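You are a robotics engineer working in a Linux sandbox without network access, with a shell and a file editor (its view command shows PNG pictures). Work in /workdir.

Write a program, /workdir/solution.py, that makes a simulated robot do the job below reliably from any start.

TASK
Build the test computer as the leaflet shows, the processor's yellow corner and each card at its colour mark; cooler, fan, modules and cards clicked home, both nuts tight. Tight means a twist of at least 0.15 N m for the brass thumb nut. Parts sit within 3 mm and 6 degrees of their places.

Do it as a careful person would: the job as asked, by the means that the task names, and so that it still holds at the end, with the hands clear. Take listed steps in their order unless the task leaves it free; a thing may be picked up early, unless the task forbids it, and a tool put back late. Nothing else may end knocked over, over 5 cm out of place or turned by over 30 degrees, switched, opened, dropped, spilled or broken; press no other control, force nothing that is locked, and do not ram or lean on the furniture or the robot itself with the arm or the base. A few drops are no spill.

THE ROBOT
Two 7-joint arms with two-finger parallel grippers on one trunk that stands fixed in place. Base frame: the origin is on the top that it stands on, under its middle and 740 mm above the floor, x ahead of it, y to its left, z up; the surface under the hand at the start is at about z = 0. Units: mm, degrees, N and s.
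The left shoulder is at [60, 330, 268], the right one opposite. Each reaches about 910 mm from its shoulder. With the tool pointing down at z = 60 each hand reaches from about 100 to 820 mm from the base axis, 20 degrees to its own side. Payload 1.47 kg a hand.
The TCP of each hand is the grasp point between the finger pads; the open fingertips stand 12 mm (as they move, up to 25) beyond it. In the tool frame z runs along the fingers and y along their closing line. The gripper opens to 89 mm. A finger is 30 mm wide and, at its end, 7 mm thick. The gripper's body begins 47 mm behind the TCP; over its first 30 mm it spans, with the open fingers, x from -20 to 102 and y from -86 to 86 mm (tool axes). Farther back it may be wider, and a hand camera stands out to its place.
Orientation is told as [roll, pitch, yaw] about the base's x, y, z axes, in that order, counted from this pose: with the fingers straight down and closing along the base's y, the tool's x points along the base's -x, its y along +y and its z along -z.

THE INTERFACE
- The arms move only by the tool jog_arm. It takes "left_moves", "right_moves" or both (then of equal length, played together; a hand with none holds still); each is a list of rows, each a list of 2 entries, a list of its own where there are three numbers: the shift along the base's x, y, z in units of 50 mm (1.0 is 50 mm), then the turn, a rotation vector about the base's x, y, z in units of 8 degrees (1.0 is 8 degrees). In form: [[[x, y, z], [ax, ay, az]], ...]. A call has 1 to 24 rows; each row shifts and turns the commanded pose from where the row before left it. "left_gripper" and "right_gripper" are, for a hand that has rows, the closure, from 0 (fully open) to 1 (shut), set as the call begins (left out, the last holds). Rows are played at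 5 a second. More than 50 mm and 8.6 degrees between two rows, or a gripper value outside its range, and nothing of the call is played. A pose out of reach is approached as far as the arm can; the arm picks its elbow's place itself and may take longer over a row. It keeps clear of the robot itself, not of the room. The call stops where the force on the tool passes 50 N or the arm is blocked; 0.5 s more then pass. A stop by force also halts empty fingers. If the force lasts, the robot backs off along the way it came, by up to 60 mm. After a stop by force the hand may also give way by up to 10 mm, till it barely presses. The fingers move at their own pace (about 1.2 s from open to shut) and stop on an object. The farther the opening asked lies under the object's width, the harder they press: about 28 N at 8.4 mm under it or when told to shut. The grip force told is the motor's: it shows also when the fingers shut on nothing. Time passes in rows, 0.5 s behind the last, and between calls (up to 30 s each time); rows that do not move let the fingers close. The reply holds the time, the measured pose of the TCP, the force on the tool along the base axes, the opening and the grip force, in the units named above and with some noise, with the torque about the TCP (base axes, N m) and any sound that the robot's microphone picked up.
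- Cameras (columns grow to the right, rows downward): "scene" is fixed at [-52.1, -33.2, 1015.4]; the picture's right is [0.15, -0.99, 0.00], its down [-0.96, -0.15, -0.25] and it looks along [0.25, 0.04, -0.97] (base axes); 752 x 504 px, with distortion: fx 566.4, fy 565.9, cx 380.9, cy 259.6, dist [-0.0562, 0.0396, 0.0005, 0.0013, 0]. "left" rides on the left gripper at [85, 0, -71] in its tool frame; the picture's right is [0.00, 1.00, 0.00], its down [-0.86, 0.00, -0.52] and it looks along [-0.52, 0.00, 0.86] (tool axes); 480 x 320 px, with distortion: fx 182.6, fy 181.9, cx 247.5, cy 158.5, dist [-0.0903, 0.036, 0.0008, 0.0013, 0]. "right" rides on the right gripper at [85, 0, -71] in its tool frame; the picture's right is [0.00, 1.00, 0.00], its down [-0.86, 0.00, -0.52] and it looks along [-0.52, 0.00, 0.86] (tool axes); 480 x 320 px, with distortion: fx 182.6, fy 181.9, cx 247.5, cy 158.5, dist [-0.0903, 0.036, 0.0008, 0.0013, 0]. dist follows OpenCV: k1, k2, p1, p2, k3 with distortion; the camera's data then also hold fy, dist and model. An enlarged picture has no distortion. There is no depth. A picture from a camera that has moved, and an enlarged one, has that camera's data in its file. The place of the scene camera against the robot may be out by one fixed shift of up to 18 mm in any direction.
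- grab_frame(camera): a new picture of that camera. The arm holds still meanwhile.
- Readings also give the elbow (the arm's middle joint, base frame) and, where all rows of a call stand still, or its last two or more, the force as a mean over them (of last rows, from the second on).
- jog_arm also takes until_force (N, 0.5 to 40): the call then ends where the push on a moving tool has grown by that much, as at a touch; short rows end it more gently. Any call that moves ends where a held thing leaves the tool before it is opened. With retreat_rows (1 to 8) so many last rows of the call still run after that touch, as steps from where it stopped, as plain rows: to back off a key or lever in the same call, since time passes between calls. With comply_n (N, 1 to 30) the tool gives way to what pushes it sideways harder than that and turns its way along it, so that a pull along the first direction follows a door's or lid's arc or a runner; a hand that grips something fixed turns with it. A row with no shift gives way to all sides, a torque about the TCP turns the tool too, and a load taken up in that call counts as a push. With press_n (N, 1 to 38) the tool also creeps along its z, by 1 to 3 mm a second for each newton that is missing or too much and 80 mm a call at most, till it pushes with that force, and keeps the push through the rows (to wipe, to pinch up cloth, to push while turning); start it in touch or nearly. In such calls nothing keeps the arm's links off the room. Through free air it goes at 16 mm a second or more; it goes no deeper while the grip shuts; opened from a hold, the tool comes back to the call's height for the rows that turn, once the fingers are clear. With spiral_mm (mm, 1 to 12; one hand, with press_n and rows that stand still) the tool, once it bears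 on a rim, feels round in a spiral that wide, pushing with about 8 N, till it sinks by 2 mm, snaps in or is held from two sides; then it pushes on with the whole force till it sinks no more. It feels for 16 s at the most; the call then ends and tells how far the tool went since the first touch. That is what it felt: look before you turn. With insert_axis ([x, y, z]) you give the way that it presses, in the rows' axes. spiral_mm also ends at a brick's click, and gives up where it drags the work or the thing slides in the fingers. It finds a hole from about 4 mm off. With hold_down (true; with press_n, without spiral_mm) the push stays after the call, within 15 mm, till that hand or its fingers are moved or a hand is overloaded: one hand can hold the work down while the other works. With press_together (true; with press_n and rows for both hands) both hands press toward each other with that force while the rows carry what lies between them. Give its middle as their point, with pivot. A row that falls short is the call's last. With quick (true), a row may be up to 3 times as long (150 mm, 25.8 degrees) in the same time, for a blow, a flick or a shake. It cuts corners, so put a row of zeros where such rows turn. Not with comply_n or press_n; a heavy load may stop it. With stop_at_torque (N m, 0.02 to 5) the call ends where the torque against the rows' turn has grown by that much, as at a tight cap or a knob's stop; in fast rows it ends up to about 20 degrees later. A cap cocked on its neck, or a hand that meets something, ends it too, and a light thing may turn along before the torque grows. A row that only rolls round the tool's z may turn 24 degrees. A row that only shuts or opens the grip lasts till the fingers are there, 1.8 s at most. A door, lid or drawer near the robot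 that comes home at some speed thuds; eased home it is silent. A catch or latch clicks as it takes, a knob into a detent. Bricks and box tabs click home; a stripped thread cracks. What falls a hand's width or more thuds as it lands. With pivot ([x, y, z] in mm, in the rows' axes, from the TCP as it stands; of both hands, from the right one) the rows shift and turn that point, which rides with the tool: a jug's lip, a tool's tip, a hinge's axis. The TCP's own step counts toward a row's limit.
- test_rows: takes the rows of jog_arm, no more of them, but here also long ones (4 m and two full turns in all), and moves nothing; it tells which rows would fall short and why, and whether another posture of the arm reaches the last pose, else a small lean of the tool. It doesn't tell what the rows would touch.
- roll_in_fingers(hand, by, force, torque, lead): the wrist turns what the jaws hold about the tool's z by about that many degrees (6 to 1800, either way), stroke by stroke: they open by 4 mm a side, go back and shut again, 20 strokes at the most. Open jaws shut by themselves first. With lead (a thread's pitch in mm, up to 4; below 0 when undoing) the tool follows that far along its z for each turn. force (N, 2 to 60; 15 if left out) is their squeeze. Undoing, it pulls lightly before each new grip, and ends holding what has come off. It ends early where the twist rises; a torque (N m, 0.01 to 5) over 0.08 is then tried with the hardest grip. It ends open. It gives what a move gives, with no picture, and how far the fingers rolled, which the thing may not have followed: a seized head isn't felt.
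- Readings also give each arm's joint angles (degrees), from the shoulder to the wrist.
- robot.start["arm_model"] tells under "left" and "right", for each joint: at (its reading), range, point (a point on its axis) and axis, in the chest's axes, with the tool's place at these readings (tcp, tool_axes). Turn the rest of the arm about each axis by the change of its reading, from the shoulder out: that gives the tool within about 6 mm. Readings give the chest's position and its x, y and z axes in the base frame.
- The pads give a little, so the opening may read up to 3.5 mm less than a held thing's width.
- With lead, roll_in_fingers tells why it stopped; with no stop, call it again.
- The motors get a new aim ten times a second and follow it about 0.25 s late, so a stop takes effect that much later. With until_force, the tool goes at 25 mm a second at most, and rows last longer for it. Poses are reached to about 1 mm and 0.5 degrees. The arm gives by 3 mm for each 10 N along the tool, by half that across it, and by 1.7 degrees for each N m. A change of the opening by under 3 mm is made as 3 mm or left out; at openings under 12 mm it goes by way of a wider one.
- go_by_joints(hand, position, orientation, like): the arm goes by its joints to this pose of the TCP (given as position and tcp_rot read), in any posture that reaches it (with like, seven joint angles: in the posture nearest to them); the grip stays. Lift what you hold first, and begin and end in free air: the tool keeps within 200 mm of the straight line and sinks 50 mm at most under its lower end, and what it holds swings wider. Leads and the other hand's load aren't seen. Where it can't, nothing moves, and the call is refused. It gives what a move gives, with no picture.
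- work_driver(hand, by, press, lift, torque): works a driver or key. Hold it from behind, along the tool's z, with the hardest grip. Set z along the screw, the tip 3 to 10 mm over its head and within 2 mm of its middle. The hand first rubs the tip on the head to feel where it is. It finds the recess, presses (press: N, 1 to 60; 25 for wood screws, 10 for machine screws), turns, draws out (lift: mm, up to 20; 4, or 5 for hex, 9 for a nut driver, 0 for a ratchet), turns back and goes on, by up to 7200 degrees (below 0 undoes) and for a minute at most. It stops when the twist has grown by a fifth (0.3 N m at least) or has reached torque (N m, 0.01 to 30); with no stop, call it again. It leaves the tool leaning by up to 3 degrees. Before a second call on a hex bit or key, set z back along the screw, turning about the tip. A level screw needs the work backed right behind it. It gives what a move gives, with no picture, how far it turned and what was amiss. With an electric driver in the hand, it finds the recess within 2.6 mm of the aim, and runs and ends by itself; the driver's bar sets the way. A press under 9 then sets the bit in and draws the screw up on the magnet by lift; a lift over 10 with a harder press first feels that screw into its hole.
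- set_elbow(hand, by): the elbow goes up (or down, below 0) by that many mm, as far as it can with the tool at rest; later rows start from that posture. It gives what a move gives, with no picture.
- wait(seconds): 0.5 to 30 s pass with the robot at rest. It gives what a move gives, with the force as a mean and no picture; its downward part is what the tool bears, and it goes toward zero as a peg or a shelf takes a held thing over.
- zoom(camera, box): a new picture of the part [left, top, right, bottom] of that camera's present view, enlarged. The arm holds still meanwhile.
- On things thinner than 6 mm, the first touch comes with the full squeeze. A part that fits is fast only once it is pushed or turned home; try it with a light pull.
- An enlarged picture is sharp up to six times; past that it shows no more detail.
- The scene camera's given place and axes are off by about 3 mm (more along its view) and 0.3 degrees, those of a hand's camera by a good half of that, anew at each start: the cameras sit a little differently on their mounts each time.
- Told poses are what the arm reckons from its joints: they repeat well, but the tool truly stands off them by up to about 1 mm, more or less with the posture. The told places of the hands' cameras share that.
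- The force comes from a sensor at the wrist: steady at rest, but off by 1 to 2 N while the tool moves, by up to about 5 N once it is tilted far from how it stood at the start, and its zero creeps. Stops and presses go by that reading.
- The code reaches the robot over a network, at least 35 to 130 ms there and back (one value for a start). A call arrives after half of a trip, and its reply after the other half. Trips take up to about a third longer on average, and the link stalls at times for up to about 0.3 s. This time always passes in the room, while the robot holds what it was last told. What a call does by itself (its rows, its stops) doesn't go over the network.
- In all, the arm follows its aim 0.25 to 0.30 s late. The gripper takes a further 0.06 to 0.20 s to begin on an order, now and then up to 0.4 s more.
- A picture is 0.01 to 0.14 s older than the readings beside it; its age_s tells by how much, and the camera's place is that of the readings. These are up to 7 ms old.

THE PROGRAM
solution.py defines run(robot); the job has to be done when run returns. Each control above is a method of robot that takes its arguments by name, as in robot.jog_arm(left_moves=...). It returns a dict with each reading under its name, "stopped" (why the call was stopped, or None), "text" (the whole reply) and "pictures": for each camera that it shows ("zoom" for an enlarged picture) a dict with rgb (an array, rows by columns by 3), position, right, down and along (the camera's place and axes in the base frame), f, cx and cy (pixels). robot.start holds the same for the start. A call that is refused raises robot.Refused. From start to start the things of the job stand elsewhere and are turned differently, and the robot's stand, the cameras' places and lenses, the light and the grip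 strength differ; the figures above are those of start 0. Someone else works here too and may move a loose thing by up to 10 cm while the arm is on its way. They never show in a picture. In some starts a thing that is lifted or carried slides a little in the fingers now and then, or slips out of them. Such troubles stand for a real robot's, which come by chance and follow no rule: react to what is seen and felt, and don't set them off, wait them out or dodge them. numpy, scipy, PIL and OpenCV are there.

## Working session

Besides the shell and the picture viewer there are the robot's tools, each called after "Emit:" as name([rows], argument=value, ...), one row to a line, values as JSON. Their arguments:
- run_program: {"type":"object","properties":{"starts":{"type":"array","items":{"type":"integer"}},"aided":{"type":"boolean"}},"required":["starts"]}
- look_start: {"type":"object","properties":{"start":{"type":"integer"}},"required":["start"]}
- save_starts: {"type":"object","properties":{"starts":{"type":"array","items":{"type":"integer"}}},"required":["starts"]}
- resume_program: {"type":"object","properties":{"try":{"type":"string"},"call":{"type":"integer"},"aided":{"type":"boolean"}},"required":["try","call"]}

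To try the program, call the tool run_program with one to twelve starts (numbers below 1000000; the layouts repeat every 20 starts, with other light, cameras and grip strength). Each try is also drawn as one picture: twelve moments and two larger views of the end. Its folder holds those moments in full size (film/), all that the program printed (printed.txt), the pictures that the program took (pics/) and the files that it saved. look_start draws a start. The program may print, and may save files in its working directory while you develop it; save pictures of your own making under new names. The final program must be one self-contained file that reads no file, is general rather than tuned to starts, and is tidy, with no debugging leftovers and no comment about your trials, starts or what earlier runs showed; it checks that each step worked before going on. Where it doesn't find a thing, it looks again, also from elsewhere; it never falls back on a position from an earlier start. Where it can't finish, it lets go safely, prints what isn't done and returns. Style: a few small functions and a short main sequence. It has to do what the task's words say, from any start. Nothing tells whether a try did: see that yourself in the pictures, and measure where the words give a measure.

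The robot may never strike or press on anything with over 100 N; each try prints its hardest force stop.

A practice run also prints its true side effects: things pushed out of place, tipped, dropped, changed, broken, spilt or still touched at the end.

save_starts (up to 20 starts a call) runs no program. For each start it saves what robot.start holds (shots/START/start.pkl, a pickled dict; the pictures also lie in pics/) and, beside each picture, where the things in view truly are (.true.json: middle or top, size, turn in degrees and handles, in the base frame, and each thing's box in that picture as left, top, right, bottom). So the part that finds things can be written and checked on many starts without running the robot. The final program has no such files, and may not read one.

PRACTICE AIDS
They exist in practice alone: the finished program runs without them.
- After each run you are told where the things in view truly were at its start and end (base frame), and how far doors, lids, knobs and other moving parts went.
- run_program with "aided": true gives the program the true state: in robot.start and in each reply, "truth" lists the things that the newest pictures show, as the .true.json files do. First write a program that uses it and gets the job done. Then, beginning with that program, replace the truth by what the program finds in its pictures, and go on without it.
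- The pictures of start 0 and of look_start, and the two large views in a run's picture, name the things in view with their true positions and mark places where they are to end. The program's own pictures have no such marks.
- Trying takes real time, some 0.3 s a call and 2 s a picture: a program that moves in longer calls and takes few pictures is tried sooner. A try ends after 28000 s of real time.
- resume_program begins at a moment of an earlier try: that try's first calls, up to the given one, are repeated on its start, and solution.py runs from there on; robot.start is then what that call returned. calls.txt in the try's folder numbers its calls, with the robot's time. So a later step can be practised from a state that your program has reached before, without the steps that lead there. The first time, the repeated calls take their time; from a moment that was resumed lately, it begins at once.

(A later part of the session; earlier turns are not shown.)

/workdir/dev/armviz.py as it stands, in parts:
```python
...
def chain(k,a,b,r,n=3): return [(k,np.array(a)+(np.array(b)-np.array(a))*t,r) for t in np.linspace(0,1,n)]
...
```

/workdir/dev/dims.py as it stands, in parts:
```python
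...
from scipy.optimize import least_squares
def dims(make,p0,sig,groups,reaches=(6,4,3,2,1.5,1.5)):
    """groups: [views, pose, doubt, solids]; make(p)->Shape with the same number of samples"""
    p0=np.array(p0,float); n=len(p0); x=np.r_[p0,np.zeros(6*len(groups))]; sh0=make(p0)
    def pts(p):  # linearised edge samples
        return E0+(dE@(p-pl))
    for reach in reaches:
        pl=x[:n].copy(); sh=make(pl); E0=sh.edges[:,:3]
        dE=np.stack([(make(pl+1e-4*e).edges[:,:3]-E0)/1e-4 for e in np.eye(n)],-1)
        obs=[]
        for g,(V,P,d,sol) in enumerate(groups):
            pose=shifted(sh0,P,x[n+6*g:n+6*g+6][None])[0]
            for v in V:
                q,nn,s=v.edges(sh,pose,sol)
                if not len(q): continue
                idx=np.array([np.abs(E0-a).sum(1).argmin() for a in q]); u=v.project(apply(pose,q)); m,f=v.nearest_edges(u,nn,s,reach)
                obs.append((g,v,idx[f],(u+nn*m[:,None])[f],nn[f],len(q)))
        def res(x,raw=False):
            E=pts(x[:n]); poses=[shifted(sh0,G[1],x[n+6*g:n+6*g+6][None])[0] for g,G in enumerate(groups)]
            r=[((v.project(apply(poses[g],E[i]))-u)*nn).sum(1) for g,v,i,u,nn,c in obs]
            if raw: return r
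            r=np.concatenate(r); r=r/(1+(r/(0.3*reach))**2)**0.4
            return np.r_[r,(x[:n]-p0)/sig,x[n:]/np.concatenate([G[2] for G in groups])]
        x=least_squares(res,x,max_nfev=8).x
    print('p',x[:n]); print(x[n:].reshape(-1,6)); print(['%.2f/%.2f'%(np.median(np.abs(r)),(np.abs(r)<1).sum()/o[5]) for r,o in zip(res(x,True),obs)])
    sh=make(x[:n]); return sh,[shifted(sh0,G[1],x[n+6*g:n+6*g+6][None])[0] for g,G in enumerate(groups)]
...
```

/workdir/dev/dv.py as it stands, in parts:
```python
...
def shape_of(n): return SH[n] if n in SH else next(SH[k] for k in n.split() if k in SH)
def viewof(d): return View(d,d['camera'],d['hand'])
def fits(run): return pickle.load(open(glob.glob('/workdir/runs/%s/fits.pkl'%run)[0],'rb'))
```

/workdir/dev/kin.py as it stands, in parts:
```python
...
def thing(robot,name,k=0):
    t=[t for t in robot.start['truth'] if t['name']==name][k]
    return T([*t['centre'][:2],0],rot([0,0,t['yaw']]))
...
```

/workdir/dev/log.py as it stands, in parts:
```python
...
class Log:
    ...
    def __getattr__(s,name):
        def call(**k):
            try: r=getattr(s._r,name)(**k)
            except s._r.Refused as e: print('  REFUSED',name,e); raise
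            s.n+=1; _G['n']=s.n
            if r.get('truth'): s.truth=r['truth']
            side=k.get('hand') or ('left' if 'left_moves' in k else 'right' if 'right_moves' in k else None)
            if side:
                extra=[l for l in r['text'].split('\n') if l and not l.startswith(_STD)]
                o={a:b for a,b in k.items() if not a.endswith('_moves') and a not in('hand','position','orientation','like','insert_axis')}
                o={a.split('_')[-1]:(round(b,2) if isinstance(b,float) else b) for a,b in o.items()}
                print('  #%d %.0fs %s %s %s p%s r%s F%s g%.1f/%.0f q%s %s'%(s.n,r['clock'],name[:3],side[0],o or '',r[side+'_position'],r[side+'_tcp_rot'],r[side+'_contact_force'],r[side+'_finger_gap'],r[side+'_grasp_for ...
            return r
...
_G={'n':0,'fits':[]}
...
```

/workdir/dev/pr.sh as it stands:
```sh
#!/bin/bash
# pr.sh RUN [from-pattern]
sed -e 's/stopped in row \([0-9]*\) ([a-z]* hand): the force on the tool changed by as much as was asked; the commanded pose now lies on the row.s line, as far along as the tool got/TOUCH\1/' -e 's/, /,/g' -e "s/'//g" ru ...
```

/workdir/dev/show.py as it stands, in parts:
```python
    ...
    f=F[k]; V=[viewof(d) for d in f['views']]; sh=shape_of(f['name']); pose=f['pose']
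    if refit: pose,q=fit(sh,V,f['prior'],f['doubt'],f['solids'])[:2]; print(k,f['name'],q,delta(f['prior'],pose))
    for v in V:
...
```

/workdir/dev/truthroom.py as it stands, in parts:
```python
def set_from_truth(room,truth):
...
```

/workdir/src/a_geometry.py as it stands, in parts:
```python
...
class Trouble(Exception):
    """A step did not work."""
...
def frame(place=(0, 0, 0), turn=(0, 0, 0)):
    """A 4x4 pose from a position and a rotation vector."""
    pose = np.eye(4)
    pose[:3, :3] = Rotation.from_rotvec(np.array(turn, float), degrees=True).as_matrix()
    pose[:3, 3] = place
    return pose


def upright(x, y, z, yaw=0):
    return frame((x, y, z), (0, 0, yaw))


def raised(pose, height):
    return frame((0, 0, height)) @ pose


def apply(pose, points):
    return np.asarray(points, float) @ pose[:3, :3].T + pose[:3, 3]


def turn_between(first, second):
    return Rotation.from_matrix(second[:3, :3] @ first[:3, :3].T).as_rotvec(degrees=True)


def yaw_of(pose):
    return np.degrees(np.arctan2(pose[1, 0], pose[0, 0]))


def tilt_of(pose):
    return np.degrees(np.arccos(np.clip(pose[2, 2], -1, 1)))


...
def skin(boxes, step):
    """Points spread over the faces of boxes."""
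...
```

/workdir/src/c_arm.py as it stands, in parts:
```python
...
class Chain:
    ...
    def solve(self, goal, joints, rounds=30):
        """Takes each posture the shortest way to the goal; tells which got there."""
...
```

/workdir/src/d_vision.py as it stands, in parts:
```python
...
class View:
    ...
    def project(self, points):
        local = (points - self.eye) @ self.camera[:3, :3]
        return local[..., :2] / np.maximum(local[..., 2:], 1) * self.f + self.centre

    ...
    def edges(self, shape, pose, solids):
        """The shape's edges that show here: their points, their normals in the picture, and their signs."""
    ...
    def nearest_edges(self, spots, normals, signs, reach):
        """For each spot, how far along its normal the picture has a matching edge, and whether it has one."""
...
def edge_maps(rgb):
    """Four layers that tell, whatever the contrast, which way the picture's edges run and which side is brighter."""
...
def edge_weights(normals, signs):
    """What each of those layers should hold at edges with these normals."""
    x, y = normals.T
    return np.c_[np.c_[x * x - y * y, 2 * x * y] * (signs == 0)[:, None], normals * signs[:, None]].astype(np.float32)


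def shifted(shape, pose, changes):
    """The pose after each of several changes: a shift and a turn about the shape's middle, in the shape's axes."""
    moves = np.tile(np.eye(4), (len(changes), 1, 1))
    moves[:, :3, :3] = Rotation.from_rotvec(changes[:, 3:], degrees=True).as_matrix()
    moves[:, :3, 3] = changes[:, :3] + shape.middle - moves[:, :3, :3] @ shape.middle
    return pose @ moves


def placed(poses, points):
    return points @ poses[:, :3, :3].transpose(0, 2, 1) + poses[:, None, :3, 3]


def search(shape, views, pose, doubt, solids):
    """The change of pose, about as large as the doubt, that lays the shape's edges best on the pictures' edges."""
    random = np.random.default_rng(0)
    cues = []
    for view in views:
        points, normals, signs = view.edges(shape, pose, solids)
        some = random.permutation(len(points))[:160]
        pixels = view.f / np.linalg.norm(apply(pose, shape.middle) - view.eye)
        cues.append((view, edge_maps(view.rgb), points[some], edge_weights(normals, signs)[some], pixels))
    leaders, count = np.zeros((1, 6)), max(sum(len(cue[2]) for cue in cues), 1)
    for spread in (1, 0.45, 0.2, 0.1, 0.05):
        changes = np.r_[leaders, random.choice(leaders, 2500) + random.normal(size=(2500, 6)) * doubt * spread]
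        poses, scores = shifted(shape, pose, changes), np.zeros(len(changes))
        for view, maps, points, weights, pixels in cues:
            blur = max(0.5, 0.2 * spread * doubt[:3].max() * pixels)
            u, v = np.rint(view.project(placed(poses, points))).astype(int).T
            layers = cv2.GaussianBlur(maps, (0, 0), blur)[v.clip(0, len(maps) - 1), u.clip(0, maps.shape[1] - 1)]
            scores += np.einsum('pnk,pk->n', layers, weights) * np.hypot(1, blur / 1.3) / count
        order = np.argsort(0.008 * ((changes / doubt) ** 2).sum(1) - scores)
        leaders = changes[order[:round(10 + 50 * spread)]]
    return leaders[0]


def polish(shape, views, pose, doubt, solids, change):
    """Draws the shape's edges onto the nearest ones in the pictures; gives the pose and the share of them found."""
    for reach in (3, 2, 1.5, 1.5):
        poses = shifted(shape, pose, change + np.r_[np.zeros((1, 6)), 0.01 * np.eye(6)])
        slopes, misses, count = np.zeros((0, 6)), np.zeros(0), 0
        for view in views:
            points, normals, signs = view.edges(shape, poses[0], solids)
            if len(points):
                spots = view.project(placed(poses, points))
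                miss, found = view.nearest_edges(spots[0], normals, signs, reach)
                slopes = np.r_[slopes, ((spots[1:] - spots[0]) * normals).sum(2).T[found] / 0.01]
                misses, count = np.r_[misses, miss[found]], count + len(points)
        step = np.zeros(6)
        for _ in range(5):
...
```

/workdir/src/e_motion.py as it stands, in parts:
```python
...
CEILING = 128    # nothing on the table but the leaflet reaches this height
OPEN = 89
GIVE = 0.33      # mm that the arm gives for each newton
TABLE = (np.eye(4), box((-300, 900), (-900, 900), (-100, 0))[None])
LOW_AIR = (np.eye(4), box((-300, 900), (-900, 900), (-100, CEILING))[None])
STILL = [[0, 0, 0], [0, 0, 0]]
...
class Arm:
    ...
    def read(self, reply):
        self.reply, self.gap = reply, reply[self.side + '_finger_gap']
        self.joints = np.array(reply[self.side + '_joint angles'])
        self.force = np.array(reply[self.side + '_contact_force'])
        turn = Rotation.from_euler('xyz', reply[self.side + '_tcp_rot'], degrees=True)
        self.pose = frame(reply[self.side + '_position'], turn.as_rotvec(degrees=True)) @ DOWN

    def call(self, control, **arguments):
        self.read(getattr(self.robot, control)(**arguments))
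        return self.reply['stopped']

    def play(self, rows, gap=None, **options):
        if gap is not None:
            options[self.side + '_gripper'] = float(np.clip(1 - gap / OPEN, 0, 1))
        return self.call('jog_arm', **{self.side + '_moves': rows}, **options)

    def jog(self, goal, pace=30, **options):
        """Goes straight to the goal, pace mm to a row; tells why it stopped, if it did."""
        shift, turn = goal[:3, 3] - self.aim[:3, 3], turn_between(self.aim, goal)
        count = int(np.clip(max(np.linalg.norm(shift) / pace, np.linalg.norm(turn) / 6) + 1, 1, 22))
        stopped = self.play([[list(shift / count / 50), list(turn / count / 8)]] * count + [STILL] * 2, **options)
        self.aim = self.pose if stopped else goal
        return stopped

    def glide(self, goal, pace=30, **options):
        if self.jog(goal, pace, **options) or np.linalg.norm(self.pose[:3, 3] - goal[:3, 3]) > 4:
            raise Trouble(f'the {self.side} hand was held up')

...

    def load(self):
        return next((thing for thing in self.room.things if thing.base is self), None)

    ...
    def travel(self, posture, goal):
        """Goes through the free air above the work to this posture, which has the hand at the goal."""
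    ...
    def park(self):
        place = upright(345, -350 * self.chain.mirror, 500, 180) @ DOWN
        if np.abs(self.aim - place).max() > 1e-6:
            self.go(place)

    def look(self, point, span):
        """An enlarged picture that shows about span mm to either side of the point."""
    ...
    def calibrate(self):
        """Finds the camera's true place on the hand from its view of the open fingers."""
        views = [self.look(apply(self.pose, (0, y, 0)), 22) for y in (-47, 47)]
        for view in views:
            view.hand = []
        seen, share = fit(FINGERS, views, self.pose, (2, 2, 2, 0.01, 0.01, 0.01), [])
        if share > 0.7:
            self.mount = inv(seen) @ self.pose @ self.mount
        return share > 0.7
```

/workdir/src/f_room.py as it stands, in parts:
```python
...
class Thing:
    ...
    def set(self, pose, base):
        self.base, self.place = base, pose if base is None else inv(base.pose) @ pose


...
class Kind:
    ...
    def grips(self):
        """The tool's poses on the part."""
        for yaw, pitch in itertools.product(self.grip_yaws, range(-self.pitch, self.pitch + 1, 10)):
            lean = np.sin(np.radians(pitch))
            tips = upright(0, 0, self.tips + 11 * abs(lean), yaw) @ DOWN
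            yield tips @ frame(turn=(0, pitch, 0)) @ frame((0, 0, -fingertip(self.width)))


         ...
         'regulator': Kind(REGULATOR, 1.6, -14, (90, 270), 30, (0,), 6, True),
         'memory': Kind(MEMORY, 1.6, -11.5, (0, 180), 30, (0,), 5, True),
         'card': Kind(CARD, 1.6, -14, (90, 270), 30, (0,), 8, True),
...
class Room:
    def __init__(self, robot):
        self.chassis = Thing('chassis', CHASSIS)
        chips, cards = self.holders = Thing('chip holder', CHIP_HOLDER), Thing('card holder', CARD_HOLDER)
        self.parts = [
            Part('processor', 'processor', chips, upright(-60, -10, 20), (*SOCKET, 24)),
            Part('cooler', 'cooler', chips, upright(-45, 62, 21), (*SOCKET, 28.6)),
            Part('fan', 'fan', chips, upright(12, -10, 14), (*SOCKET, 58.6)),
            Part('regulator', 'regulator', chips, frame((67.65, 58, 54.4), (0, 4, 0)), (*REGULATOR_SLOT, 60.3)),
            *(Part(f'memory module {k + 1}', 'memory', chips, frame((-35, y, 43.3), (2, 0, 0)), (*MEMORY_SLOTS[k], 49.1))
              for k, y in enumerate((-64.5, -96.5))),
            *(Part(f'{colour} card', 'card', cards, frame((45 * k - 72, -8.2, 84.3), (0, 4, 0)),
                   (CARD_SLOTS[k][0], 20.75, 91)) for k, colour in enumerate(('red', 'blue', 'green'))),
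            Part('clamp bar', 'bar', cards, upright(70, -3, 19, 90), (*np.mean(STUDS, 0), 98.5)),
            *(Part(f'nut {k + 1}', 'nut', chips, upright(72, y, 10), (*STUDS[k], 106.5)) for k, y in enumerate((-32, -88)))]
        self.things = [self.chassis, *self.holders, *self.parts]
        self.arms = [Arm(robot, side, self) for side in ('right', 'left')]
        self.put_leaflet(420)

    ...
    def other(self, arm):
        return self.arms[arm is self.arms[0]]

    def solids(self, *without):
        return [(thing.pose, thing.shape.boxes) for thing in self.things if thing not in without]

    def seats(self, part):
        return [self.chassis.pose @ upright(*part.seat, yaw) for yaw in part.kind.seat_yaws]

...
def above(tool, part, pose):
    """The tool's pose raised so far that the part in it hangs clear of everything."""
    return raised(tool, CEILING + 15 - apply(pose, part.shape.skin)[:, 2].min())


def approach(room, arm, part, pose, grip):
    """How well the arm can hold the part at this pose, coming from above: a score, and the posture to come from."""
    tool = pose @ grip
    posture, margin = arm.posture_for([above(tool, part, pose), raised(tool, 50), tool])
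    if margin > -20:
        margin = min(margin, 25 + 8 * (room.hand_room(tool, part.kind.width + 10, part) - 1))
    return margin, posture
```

```bash
cd /workdir
python3 - <<'E'
def sub(f,a,b):
    s=open(f).read(); assert a in s,(f,a); open(f,'w').write(s.replace(a,b))
s=open('src/d_vision.py').read()
i=s.index('def shifted(')
s=s[:i]+'''def placed(poses, points):
    return points @ poses[:, :3, :3].transpose(0, 2, 1) + poses[:, None, :3, 3]


class Guess:
    """A pose and how far it may be out: shifts along and turns about the axes of a pivot."""

    def __init__(self, pose, pivot, doubt):
        self.pose, self.pivot, self.doubt = pose, pivot, np.array(doubt, float)

    def changed(self, changes):
        moves = np.tile(np.eye(4), (len(changes), 1, 1))
        moves[:, :3, :3] = Rotation.from_rotvec(changes[:, 3:], degrees=True).as_matrix()
        moves[:, :3, 3] = changes[:, :3]
        return self.pivot @ moves @ (inv(self.pivot) @ self.pose)


def search(shape, views, guess, solids):
    """The change of the guess that lays the shape's edges best on the pictures' edges."""
    random, doubt, cues = np.random.default_rng(0), guess.doubt, []
    for view in views:
        points, normals, signs = view.edges(shape, guess.pose, solids)
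        some = random.permutation(len(points))[:160]
        pixels = view.f / np.linalg.norm(apply(guess.pose, shape.middle) - view.eye)
        cues.append((view, edge_maps(view.rgb), points[some], edge_weights(normals, signs)[some], pixels))
    leaders, count = np.zeros((1, 6)), max(sum(len(cue[2]) for cue in cues), 1)
    for spread in (1, 0.45, 0.2, 0.1, 0.05):
        changes = np.r_[leaders, random.choice(leaders, 2500) + random.normal(size=(2500, 6)) * doubt * spread]
        poses, scores = guess.changed(changes), np.zeros(len(changes))
        for view, maps, points, weights, pixels in cues:
            blur = max(0.5, 0.2 * spread * doubt[:3].max() * pixels)
            u, v = np.rint(view.project(placed(poses, points))).astype(int).T
            layers = cv2.GaussianBlur(maps, (0, 0), blur)[v.clip(0, len(maps) - 1), u.clip(0, maps.shape[1] - 1)]
            scores += np.einsum('pnk,pk->n', layers, weights) * np.hypot(1, blur / 1.3) / count
        order = np.argsort(0.008 * ((changes / doubt) ** 2).sum(1) - scores)
        leaders = changes[order[:round(10 + 50 * spread)]]
    return leaders[0]


def polish(shape, views, guess, solids, change):
    """Draws the shape's edges onto the nearest ones in the pictures; gives the pose and the share of them found."""
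    stiffness = guess.doubt ** -2
    for reach in (3, 2, 1.5, 1.5):
        poses = guess.changed(change + np.r_[np.zeros((1, 6)), 0.01 * np.eye(6)])
        slopes, misses, count = np.zeros((0, 6)), np.zeros(0), 0
        for view in views:
            points, normals, signs = view.edges(shape, poses[0], solids)
            if len(points):
                spots = view.project(placed(poses, points))
                miss, found = view.nearest_edges(spots[0], normals, signs, reach)
                slopes = np.r_[slopes, ((spots[1:] - spots[0]) * normals).sum(2).T[found] / 0.01]
                misses, count = np.r_[misses, miss[found]], count + len(points)
        step = np.zeros(6)
        for _ in range(5):
            weighted = slopes.T / (1 + ((misses - slopes @ step) / (0.3 * reach)) ** 2) / (1 + count / 40)
            step = np.linalg.solve(weighted @ slopes + np.diag(stiffness), weighted @ misses - stiffness * change)
        change = change + step
    return guess.changed(change[None])[0], (np.abs(misses - slopes @ step) < 1).sum() / max(count, 25)


def fit(shape, views, guess, solids):
    """Where the shape is, and the share of its edges that the pictures show there."""
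    starts = np.zeros(6), search(shape, views, guess, solids)
    return max((polish(shape, views, guess, solids, start) for start in starts), key=lambda found: found[1])
'''
open('src/d_vision.py','w').write(s)
sub('src/e_motion.py',"fit(FINGERS, views, self.pose, (2, 2, 2, 0.01, 0.01, 0.01), [])","fit(FINGERS, views, Guess(self.pose, self.pose, (2, 2, 2, 0.01, 0.01, 0.01)), [])")
s=open('src/e_motion.py').read()
i=s.index('    def glide('); j=s.index('    def load(')
s=s[:i]+'''    def glide(self, goal, pace=30, within=1.2, **options):
        """Goes straight to the goal, and corrects till the hand is within so many mm of it."""
        for _ in range(5):
            if self.jog(goal, pace, **options):
                raise Trouble(f'the {self.side} hand met something')
            miss = np.linalg.norm(self.pose[:3, 3] - goal[:3, 3])
            if miss < within and np.linalg.norm(turn_between(self.pose, goal)) < 0.5:
                return
            self.aim = self.pose
        if miss > 2:
            raise Trouble(f'the {self.side} hand was held up')

    def grip(self, gap):
        self.play([STILL] * int(4 + abs(gap - self.gap) / 12), gap)

    def press(self, force, rows=6, **options):
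        """Pushes straight down with this force, giving way sideways; tells whether a click was heard."""
        self.play([STILL] * rows, press_n=force, comply_n=1, insert_axis=[0, 0, -1], **options)
        self.aim = self.pose
        return any(sound in self.reply['text'] for sound in ('snap', 'click'))

'''+s[j:]
s=s.replace("GIVE = 0.33      # mm that the arm gives for each newton\n","")
open('src/e_motion.py','w').write(s)
sub('src/f_room.py',"frame((67.65, 58, 54.4), (0, 4, 0)), (*REGULATOR_SLOT, 60.3)","upright(65, 58, 54.3), (*REGULATOR_SLOT, 59)")
sub('src/f_room.py',"frame((-35, y, 43.3), (2, 0, 0)), (*MEMORY_SLOTS[k], 49.1))","upright(-35, y, 43.3), (*MEMORY_SLOTS[k], 48))")
sub('src/f_room.py',"(-64.5, -96.5)","(-63.6, -95.6)")
sub('src/f_room.py',"frame((45 * k - 72, -8.2, 84.3), (0, 4, 0))","upright(45 * k - 76.7, -8.2, 84.3)")
sub('src/f_room.py',"Kind(MEMORY, 1.6, -11.5","Kind(MEMORY, 1.6, -10")
sub('src/f_room.py',"self.tips + 11 * abs(lean)","self.tips + 13 * abs(lean)")
sub('src/f_room.py',"(*SOCKET, 28.6)","(*SOCKET, 28.5)")
E
cat > src/h_skills.py <<'E'


# ---------------------------------------------------------------- skills

def measure(room, thing, views, doubt, pivot=None, least=0.3):
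    """Corrects the thing's pose from the views; tells whether it was there."""
    pivot = thing.pose @ frame(thing.shape.middle) if pivot is None else pivot
    pose, share = fit(thing.shape, views, Guess(thing.pose, pivot, doubt), room.solids(thing))
    if share >= least:
        thing.set(pose, thing.base)
    return share >= least


def measure_waiting(room, part, views, doubt):
    """Measures a part that waits to be picked. A board leans in its slot; its pose is the one it has when upright."""
    if part.kind.width > 5:
        return measure(room, part, views, (doubt, doubt, 0.3, 0.3, 0.3, doubt))
    foot = upright(0, 0, part.shape.skin[:, 2].min() + 3, part.kind.grip_yaws[0])
    found = measure(room, part, views, (doubt + 1, doubt / 2, 0.3, 3, 0.2, doubt / 3), part.pose @ foot)
    leaning = part.pose @ foot
    part.set(upright(*leaning[:3, 3], yaw_of(leaning)) @ inv(foot), part.base)
    return found


def choose_grip(room, part):
    """The arm and the grip that leave most room both where the part is and where it goes."""
    best = -1e3, None, None
    for grip in sorted(part.kind.grips(), key=lambda grip: round(tilt_of(grip @ DOWN))):
        for arm in room.arms:
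            cost = 0.5 * tilt_of(grip @ DOWN) + 0.02 * abs(part.pose[1, 3] - arm.chain.points[0, 1])
            if 30 - cost > best[0]:
                score = min(approach(room, arm, part, part.pose, grip)[0], 30) - cost
                if score > best[0]:
                    score = min(score, best_seat(room, arm, part, grip)[0] - cost)
                    best = max(best, (score, arm, grip), key=lambda choice: choice[0])
    return best[1:]


def best_seat(room, arm, part, grip):
    return max(((*approach(room, arm, part, seat, grip), k) for k, seat in enumerate(room.seats(part))),
               key=lambda choice: choice[0])


def pick(room, part):
    arm, grip = choose_grip(room, part)
    room.other(arm).park()
    width, shape = part.kind.width, part.shape
    clear = shape.skin[:, 2].max() - part.kind.tips
    arm.travel(approach(room, arm, part, part.pose, grip)[1], above(part.pose @ grip, part, part.pose))
    arm.grip(width + 10 + 7 * (shape is CARD))
    views = [arm.look(apply(part.pose, shape.middle), shape.radius + 40)]
    if part.base:
        measure(room, part.base, views, (2, 2, 0.3, 0.1, 0.1, 1))
    if not measure_waiting(room, part, views, 2):
        raise Trouble(f'the {part.name} is not where it was')
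    arm.glide(raised(part.pose @ grip, clear + 15))
    views.append(arm.look(apply(part.pose, shape.middle), shape.radius + 5))
    if not measure_waiting(room, part, views[width > 5:], 1):
        raise Trouble(f'the {part.name} is not where it was')
    arm.glide(part.pose @ grip, until_force=6, within=0.7)
    arm.grip(0)
    if abs(arm.gap - width) > 2.5:
        raise Trouble(f'the fingers missed the {part.name}')
    offset = (inv(arm.pose) @ part.pose @ grip)[:3, 3] * (1, 0, 1)
    part.base, part.place = arm, frame(offset) @ inv(grip)
    arm.glide(raised(arm.aim, 15), 5)
    arm.glide(above(arm.aim, part, part.pose))
    return arm


def put(room, arm, part):
    kind = part.kind
    _, posture, turn = best_seat(room, arm, part, inv(part.place))

    def seated():
        return room.seats(part)[turn] @ inv(part.place)

    arm.travel(posture, above(seated(), part, room.seats(part)[turn]))
    for span, doubt, height in ((130, 3, kind.entry + 14), (75, 1, kind.entry + 2)):
        view = arm.look(room.seats(part)[turn][:3, 3], span)
        if kind.width > 5:
            measure(room, part, [view], (1.5, 0.3, 1.5, 0.3, 1.5, 0.3), arm.pose)
        if not measure(room, room.chassis, [view], (doubt, doubt, 0.7, 0.15, 0.15, doubt / 2)):
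            raise Trouble('the chassis is not where it was')
        if doubt > 1:
            arm.glide(raised(seated(), height))
        else:
            arm.glide(raised(seated(), height), until_force=6, within=0.5)
    arm.jog(raised(seated(), -3), 2, until_force=4)
    print('touch at', arm.pose[2, 3] - seated()[2, 3])
    if kind.clicks:
        for force in (8, 12, 16, 20, 24, 28, 32, 36):
            click = arm.press(force)
            print('press', force, click, arm.pose[2, 3] - seated()[2, 3])
            if click or arm.pose[2, 3] - seated()[2, 3] < -3:
                break
        arm.press(1)
    if kind.shape is NUT:
        arm.call('roll_in_fingers', hand=arm.side, by=1800, force=15, torque=0.25, lead=1)
        arm.call('roll_in_fingers', hand=arm.side, by=1800, force=15, torque=0.25, lead=1)
        arm.aim = arm.pose
    arm.grip(kind.width + 8)
    part.set(room.seats(part)[turn], room.chassis)
    arm.glide(raised(arm.aim, 20), 8)
    arm.glide(raised(arm.aim, max(CEILING + 42 - arm.aim[2, 3], 0)) @ frame((0, 35 * (kind.width < 5), 0)))
    view = arm.look(apply(part.pose, part.shape.middle), part.shape.radius + 40)
    measure(room, room.chassis, [view], (1, 1, 0.7, 0.15, 0.15, 0.5))
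    measure(room, part, [view], (1.5, 1.5, 2, 1, 1, 1))
E
python3 - <<'E'
def sub(f,a,b):
    s=open(f).read(); assert a in s,(f,a); open(f,'w').write(s.replace(a,b))
s=open('/workdir/dev/log.py').read()
i=s.index("_G={")
s=s[:i]+'''_G={'n':0,'fits':[],'cp':{}}
_NAMES={id(v):k for k,v in globals().items() if isinstance(v,Shape)}
def _keep(v):
    if not hasattr(v,'_d'): v._d=dict(rgb=v.rgb.astype(np.uint8),f=v.f,cx=v.centre[0],cy=v.centre[1],camera=v.camera,hand=v.hand)
    return v._d
_fit=fit
def fit(shape,views,guess,solids):
    pose,share=r=_fit(shape,views,guess,solids); D=inv(guess.pivot)@pose@inv(guess.pose)@guess.pivot; name=_NAMES.get(id(shape),'?')
    print('  fit#%d'%len(_G['fits']),name,'%.2f'%share,np.r_[D[:3,3],turn_between(np.eye(4),D)])
    _G['fits'].append(dict(name=name,n=_G['n'],prior=guess.pose,pivot=guess.pivot,pose=pose,share=share,doubt=guess.doubt,solids=solids,views=[_keep(v) for v in views]))
    return r
def _save(): _pk.dump(_G['fits'],open('fits.pkl','wb')); _pk.dump(_G['cp'],open('cp.pkl','wb'))
def _slim(start): return {k:({s:{a:b for a,b in p.items() if a!='rgb'} for s,p in v.items()} if k=='pictures' else v) for k,v in start.items()}
def checkpoint(room,key):
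    nodes=room.things+room.arms
    plain=lambda o:{k:v for k,v in vars(o).items() if isinstance(v,(np.ndarray,bool,int,float,tuple))}
    _G['cp'][key]=_pk.loads(_pk.dumps(dict(n=_G['n'],start=_G['start'],nodes=[plain(o) for o in nodes],bases=[None if t.base is None else nodes.index(t.base) for t in room.things],room={'leaflet':room.leaflet})))
    print('  checkpoint',key,'call',_G['n'])
def make_room(robot):
    if 'CP' not in globals():
        _G['start']=_slim(robot.start); return Room(robot),False
    now=robot.start; robot.start=_G['start']=CP['start']; room=Room(robot); robot.start=now; nodes=room.things+room.arms
    for o,d in zip(nodes,CP['nodes']): vars(o).update(d)
    for t,b in zip(room.things,CP['bases']): t.base=None if b is None else nodes[b]
    vars(room).update(CP['room']); robot.n=_G['n']=CP['n']
    return room,True
'''
s=s.replace("F%s g%.1f/%.0f q%s %s'","F%s g%.1f/%.0f %s %s'")
open('/workdir/dev/log.py','w').write(s)
s=open('/workdir/dev/dv.py').read()
i=s.index("SH={"); j=s.index("def viewof")
s=s[:i]+"def shape_of(n): return globals()[n]\ndef guess_of(f): return Guess(f['prior'],f['pivot'],f['doubt'])\n"+s[j:]
open('/workdir/dev/dv.py','w').write(s)
sub('/workdir/dev/show.py',"fit(sh,V,f['prior'],f['doubt'],f['solids'])","fit(sh,V,guess_of(f),f['solids'])")
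sub('/workdir/dev/dims.py',"def dims(","def shifted(sh,P,c): return Guess(P,P@frame(sh.middle),[1]*6).changed(c)\ndef dims(")
E
cat > dev/build.py <<'E'
import sys,glob,pickle,base64,zlib
parts=sorted(glob.glob('/workdir/src/[a-y]_*.py')); args=sys.argv[1:]
text=''.join(open(p).read() for p in parts)
if '--resume' in args:
    i=args.index('--resume'); run,key=args[i+1:i+3]; del args[i:i+3]
    cps=pickle.load(open('/workdir/runs/%s/cp.pkl'%run,'rb')); cp=cps[int(key) if key.isdigit() else key]
    text+='\nimport pickle,base64,zlib\nCP=pickle.loads(zlib.decompress(base64.b64decode(%r)))\n'%base64.b64encode(zlib.compress(pickle.dumps(cp))).decode()
    print('resume at call',cp['n'])
for extra in args: text+='\n\n'+open(extra).read()
open('/workdir/solution.py','w').write(text)
print(len(text.splitlines()),'lines')
E
cat > dev/x2.py <<'E'
def run(robot):
    robot=Log(robot)
    try:
        room,resumed=make_room(robot)
        if not resumed:
            for arm in room.arms: print(arm.calibrate(), arm.mount[:3,3]-arm.told_mount[:3,3])
            set_from_truth(room,robot.start['truth'])
            for arm in room.arms: arm.park()
        for k,part in enumerate(room.parts):
            if part.done: continue
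            print('==',part.name); checkpoint(room,k)
            arm=pick(room,part); put(room,arm,part); part.done=True
            print('  truth',[(t['centre'],t['yaw'],t['tilt'],t['foot_top_z']) for t in robot.truth if np.linalg.norm(np.array(t['centre'])-apply(part.pose,part.shape.middle))<15])
        for arm in room.arms: arm.park()
    except Exception: _tb.print_exc()
    _save(); print(' '*3000+'.')
E
python3 dev/build.py dev/log.py dev/truthroom.py dev/x2.py
```

```text
932 lines
```

Emit:
run_program(starts=[14], aided=true)

```text
start 14: the program ran to its end; ended at 470 s after 320 calls; force stops 0; side effects: pc parts is still touched; picture: runs/016_start14/film.png
truly, at the start (base frame, mm): test computer chassis middle [330.0, 65.0, 59.0], turned -81.0 degrees; processor middle [275.0, -145.0, 22.0], turned -90.0 degrees; clamp bar middle [342.0, 291.0, 23.0], turned 9.0 degrees; processor cooler middle [347.0, -160.0, 35.0], turned -90.0 degrees; cooler fan middle [275.0, -217.0, 20.0], turned -90.0 degrees; regulator module middle [343.0, -270.0, 33.0], turned -90.0 degrees; memory module middle [220.0, -170.0, 28.0], turned -90.0 degrees; memory module middle [188.0, -170.0, 28.0], turned -90.0 degrees; video card middle [322.0, 426.0, 52.0], turned -81.0 degrees; sound card middle [329.0, 382.0, 52.0], turned -81.0 degrees; modem card middle [336.0, 337.0, 52.0], turned -81.0 degrees; brass thumb nut middle [318.0, -309.0, 9.0], turned -171.0 degrees; brass thumb nut middle [213.0, -290.0, 18.0], turned -18.0 degrees; chip holder middle [285.0, -205.0, 14.0], turned -90.0 degrees; computer leaflet middle [580.0, 70.0, 133.0], turned -90.0 degrees; card holder middle [335.0, 360.0, 14.0], turned -81.0 degrees
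truly, at the end (base frame, mm): test computer chassis middle [330.0, 65.0, 59.0], turned -81.0 degrees; processor middle [363.0, 13.0, 26.0], turned -82.0 degrees; clamp bar middle [411.0, 129.0, 122.0], turned -82.0 degrees; processor cooler middle [363.0, 13.0, 42.0], turned -81.0 degrees; cooler fan middle [363.0, 13.0, 64.0], turned -81.0 degrees; regulator module middle [363.0, -43.0, 29.0], turned -116.0 degrees; memory module middle [279.0, -14.0, 32.0], turned -81.0 degrees; memory module middle [255.0, -18.0, 34.0], turned -81.0 degrees; video card middle [343.0, 157.0, 59.0], turned -81.0 degrees; sound card middle [349.0, 117.0, 59.0], turned -81.0 degrees; modem card middle [355.0, 77.0, 59.0], turned -81.0 degrees; brass thumb nut middle [318.0, -308.0, 9.0], turned -170.0 degrees; brass thumb nut middle [214.0, -288.0, 17.0], turned -17.0 degrees; chip holder middle [286.0, -202.0, 14.0], turned -90.0 degrees
                                                                                                                                                                                                                                                                                                                                                                                                                                                                                                                                                                                                                                                                                                                                                                                                                                                                                                                                                                                                                                                                                                                                                                                                                                                                                                                                                                                                                                                                                                                   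                                                                                                                                                                                                                                                                                                                                                                                                                                                                                                                                                                                                                                                                                                                                                                                                                                                                                                                                                                                                                                                                               .
```

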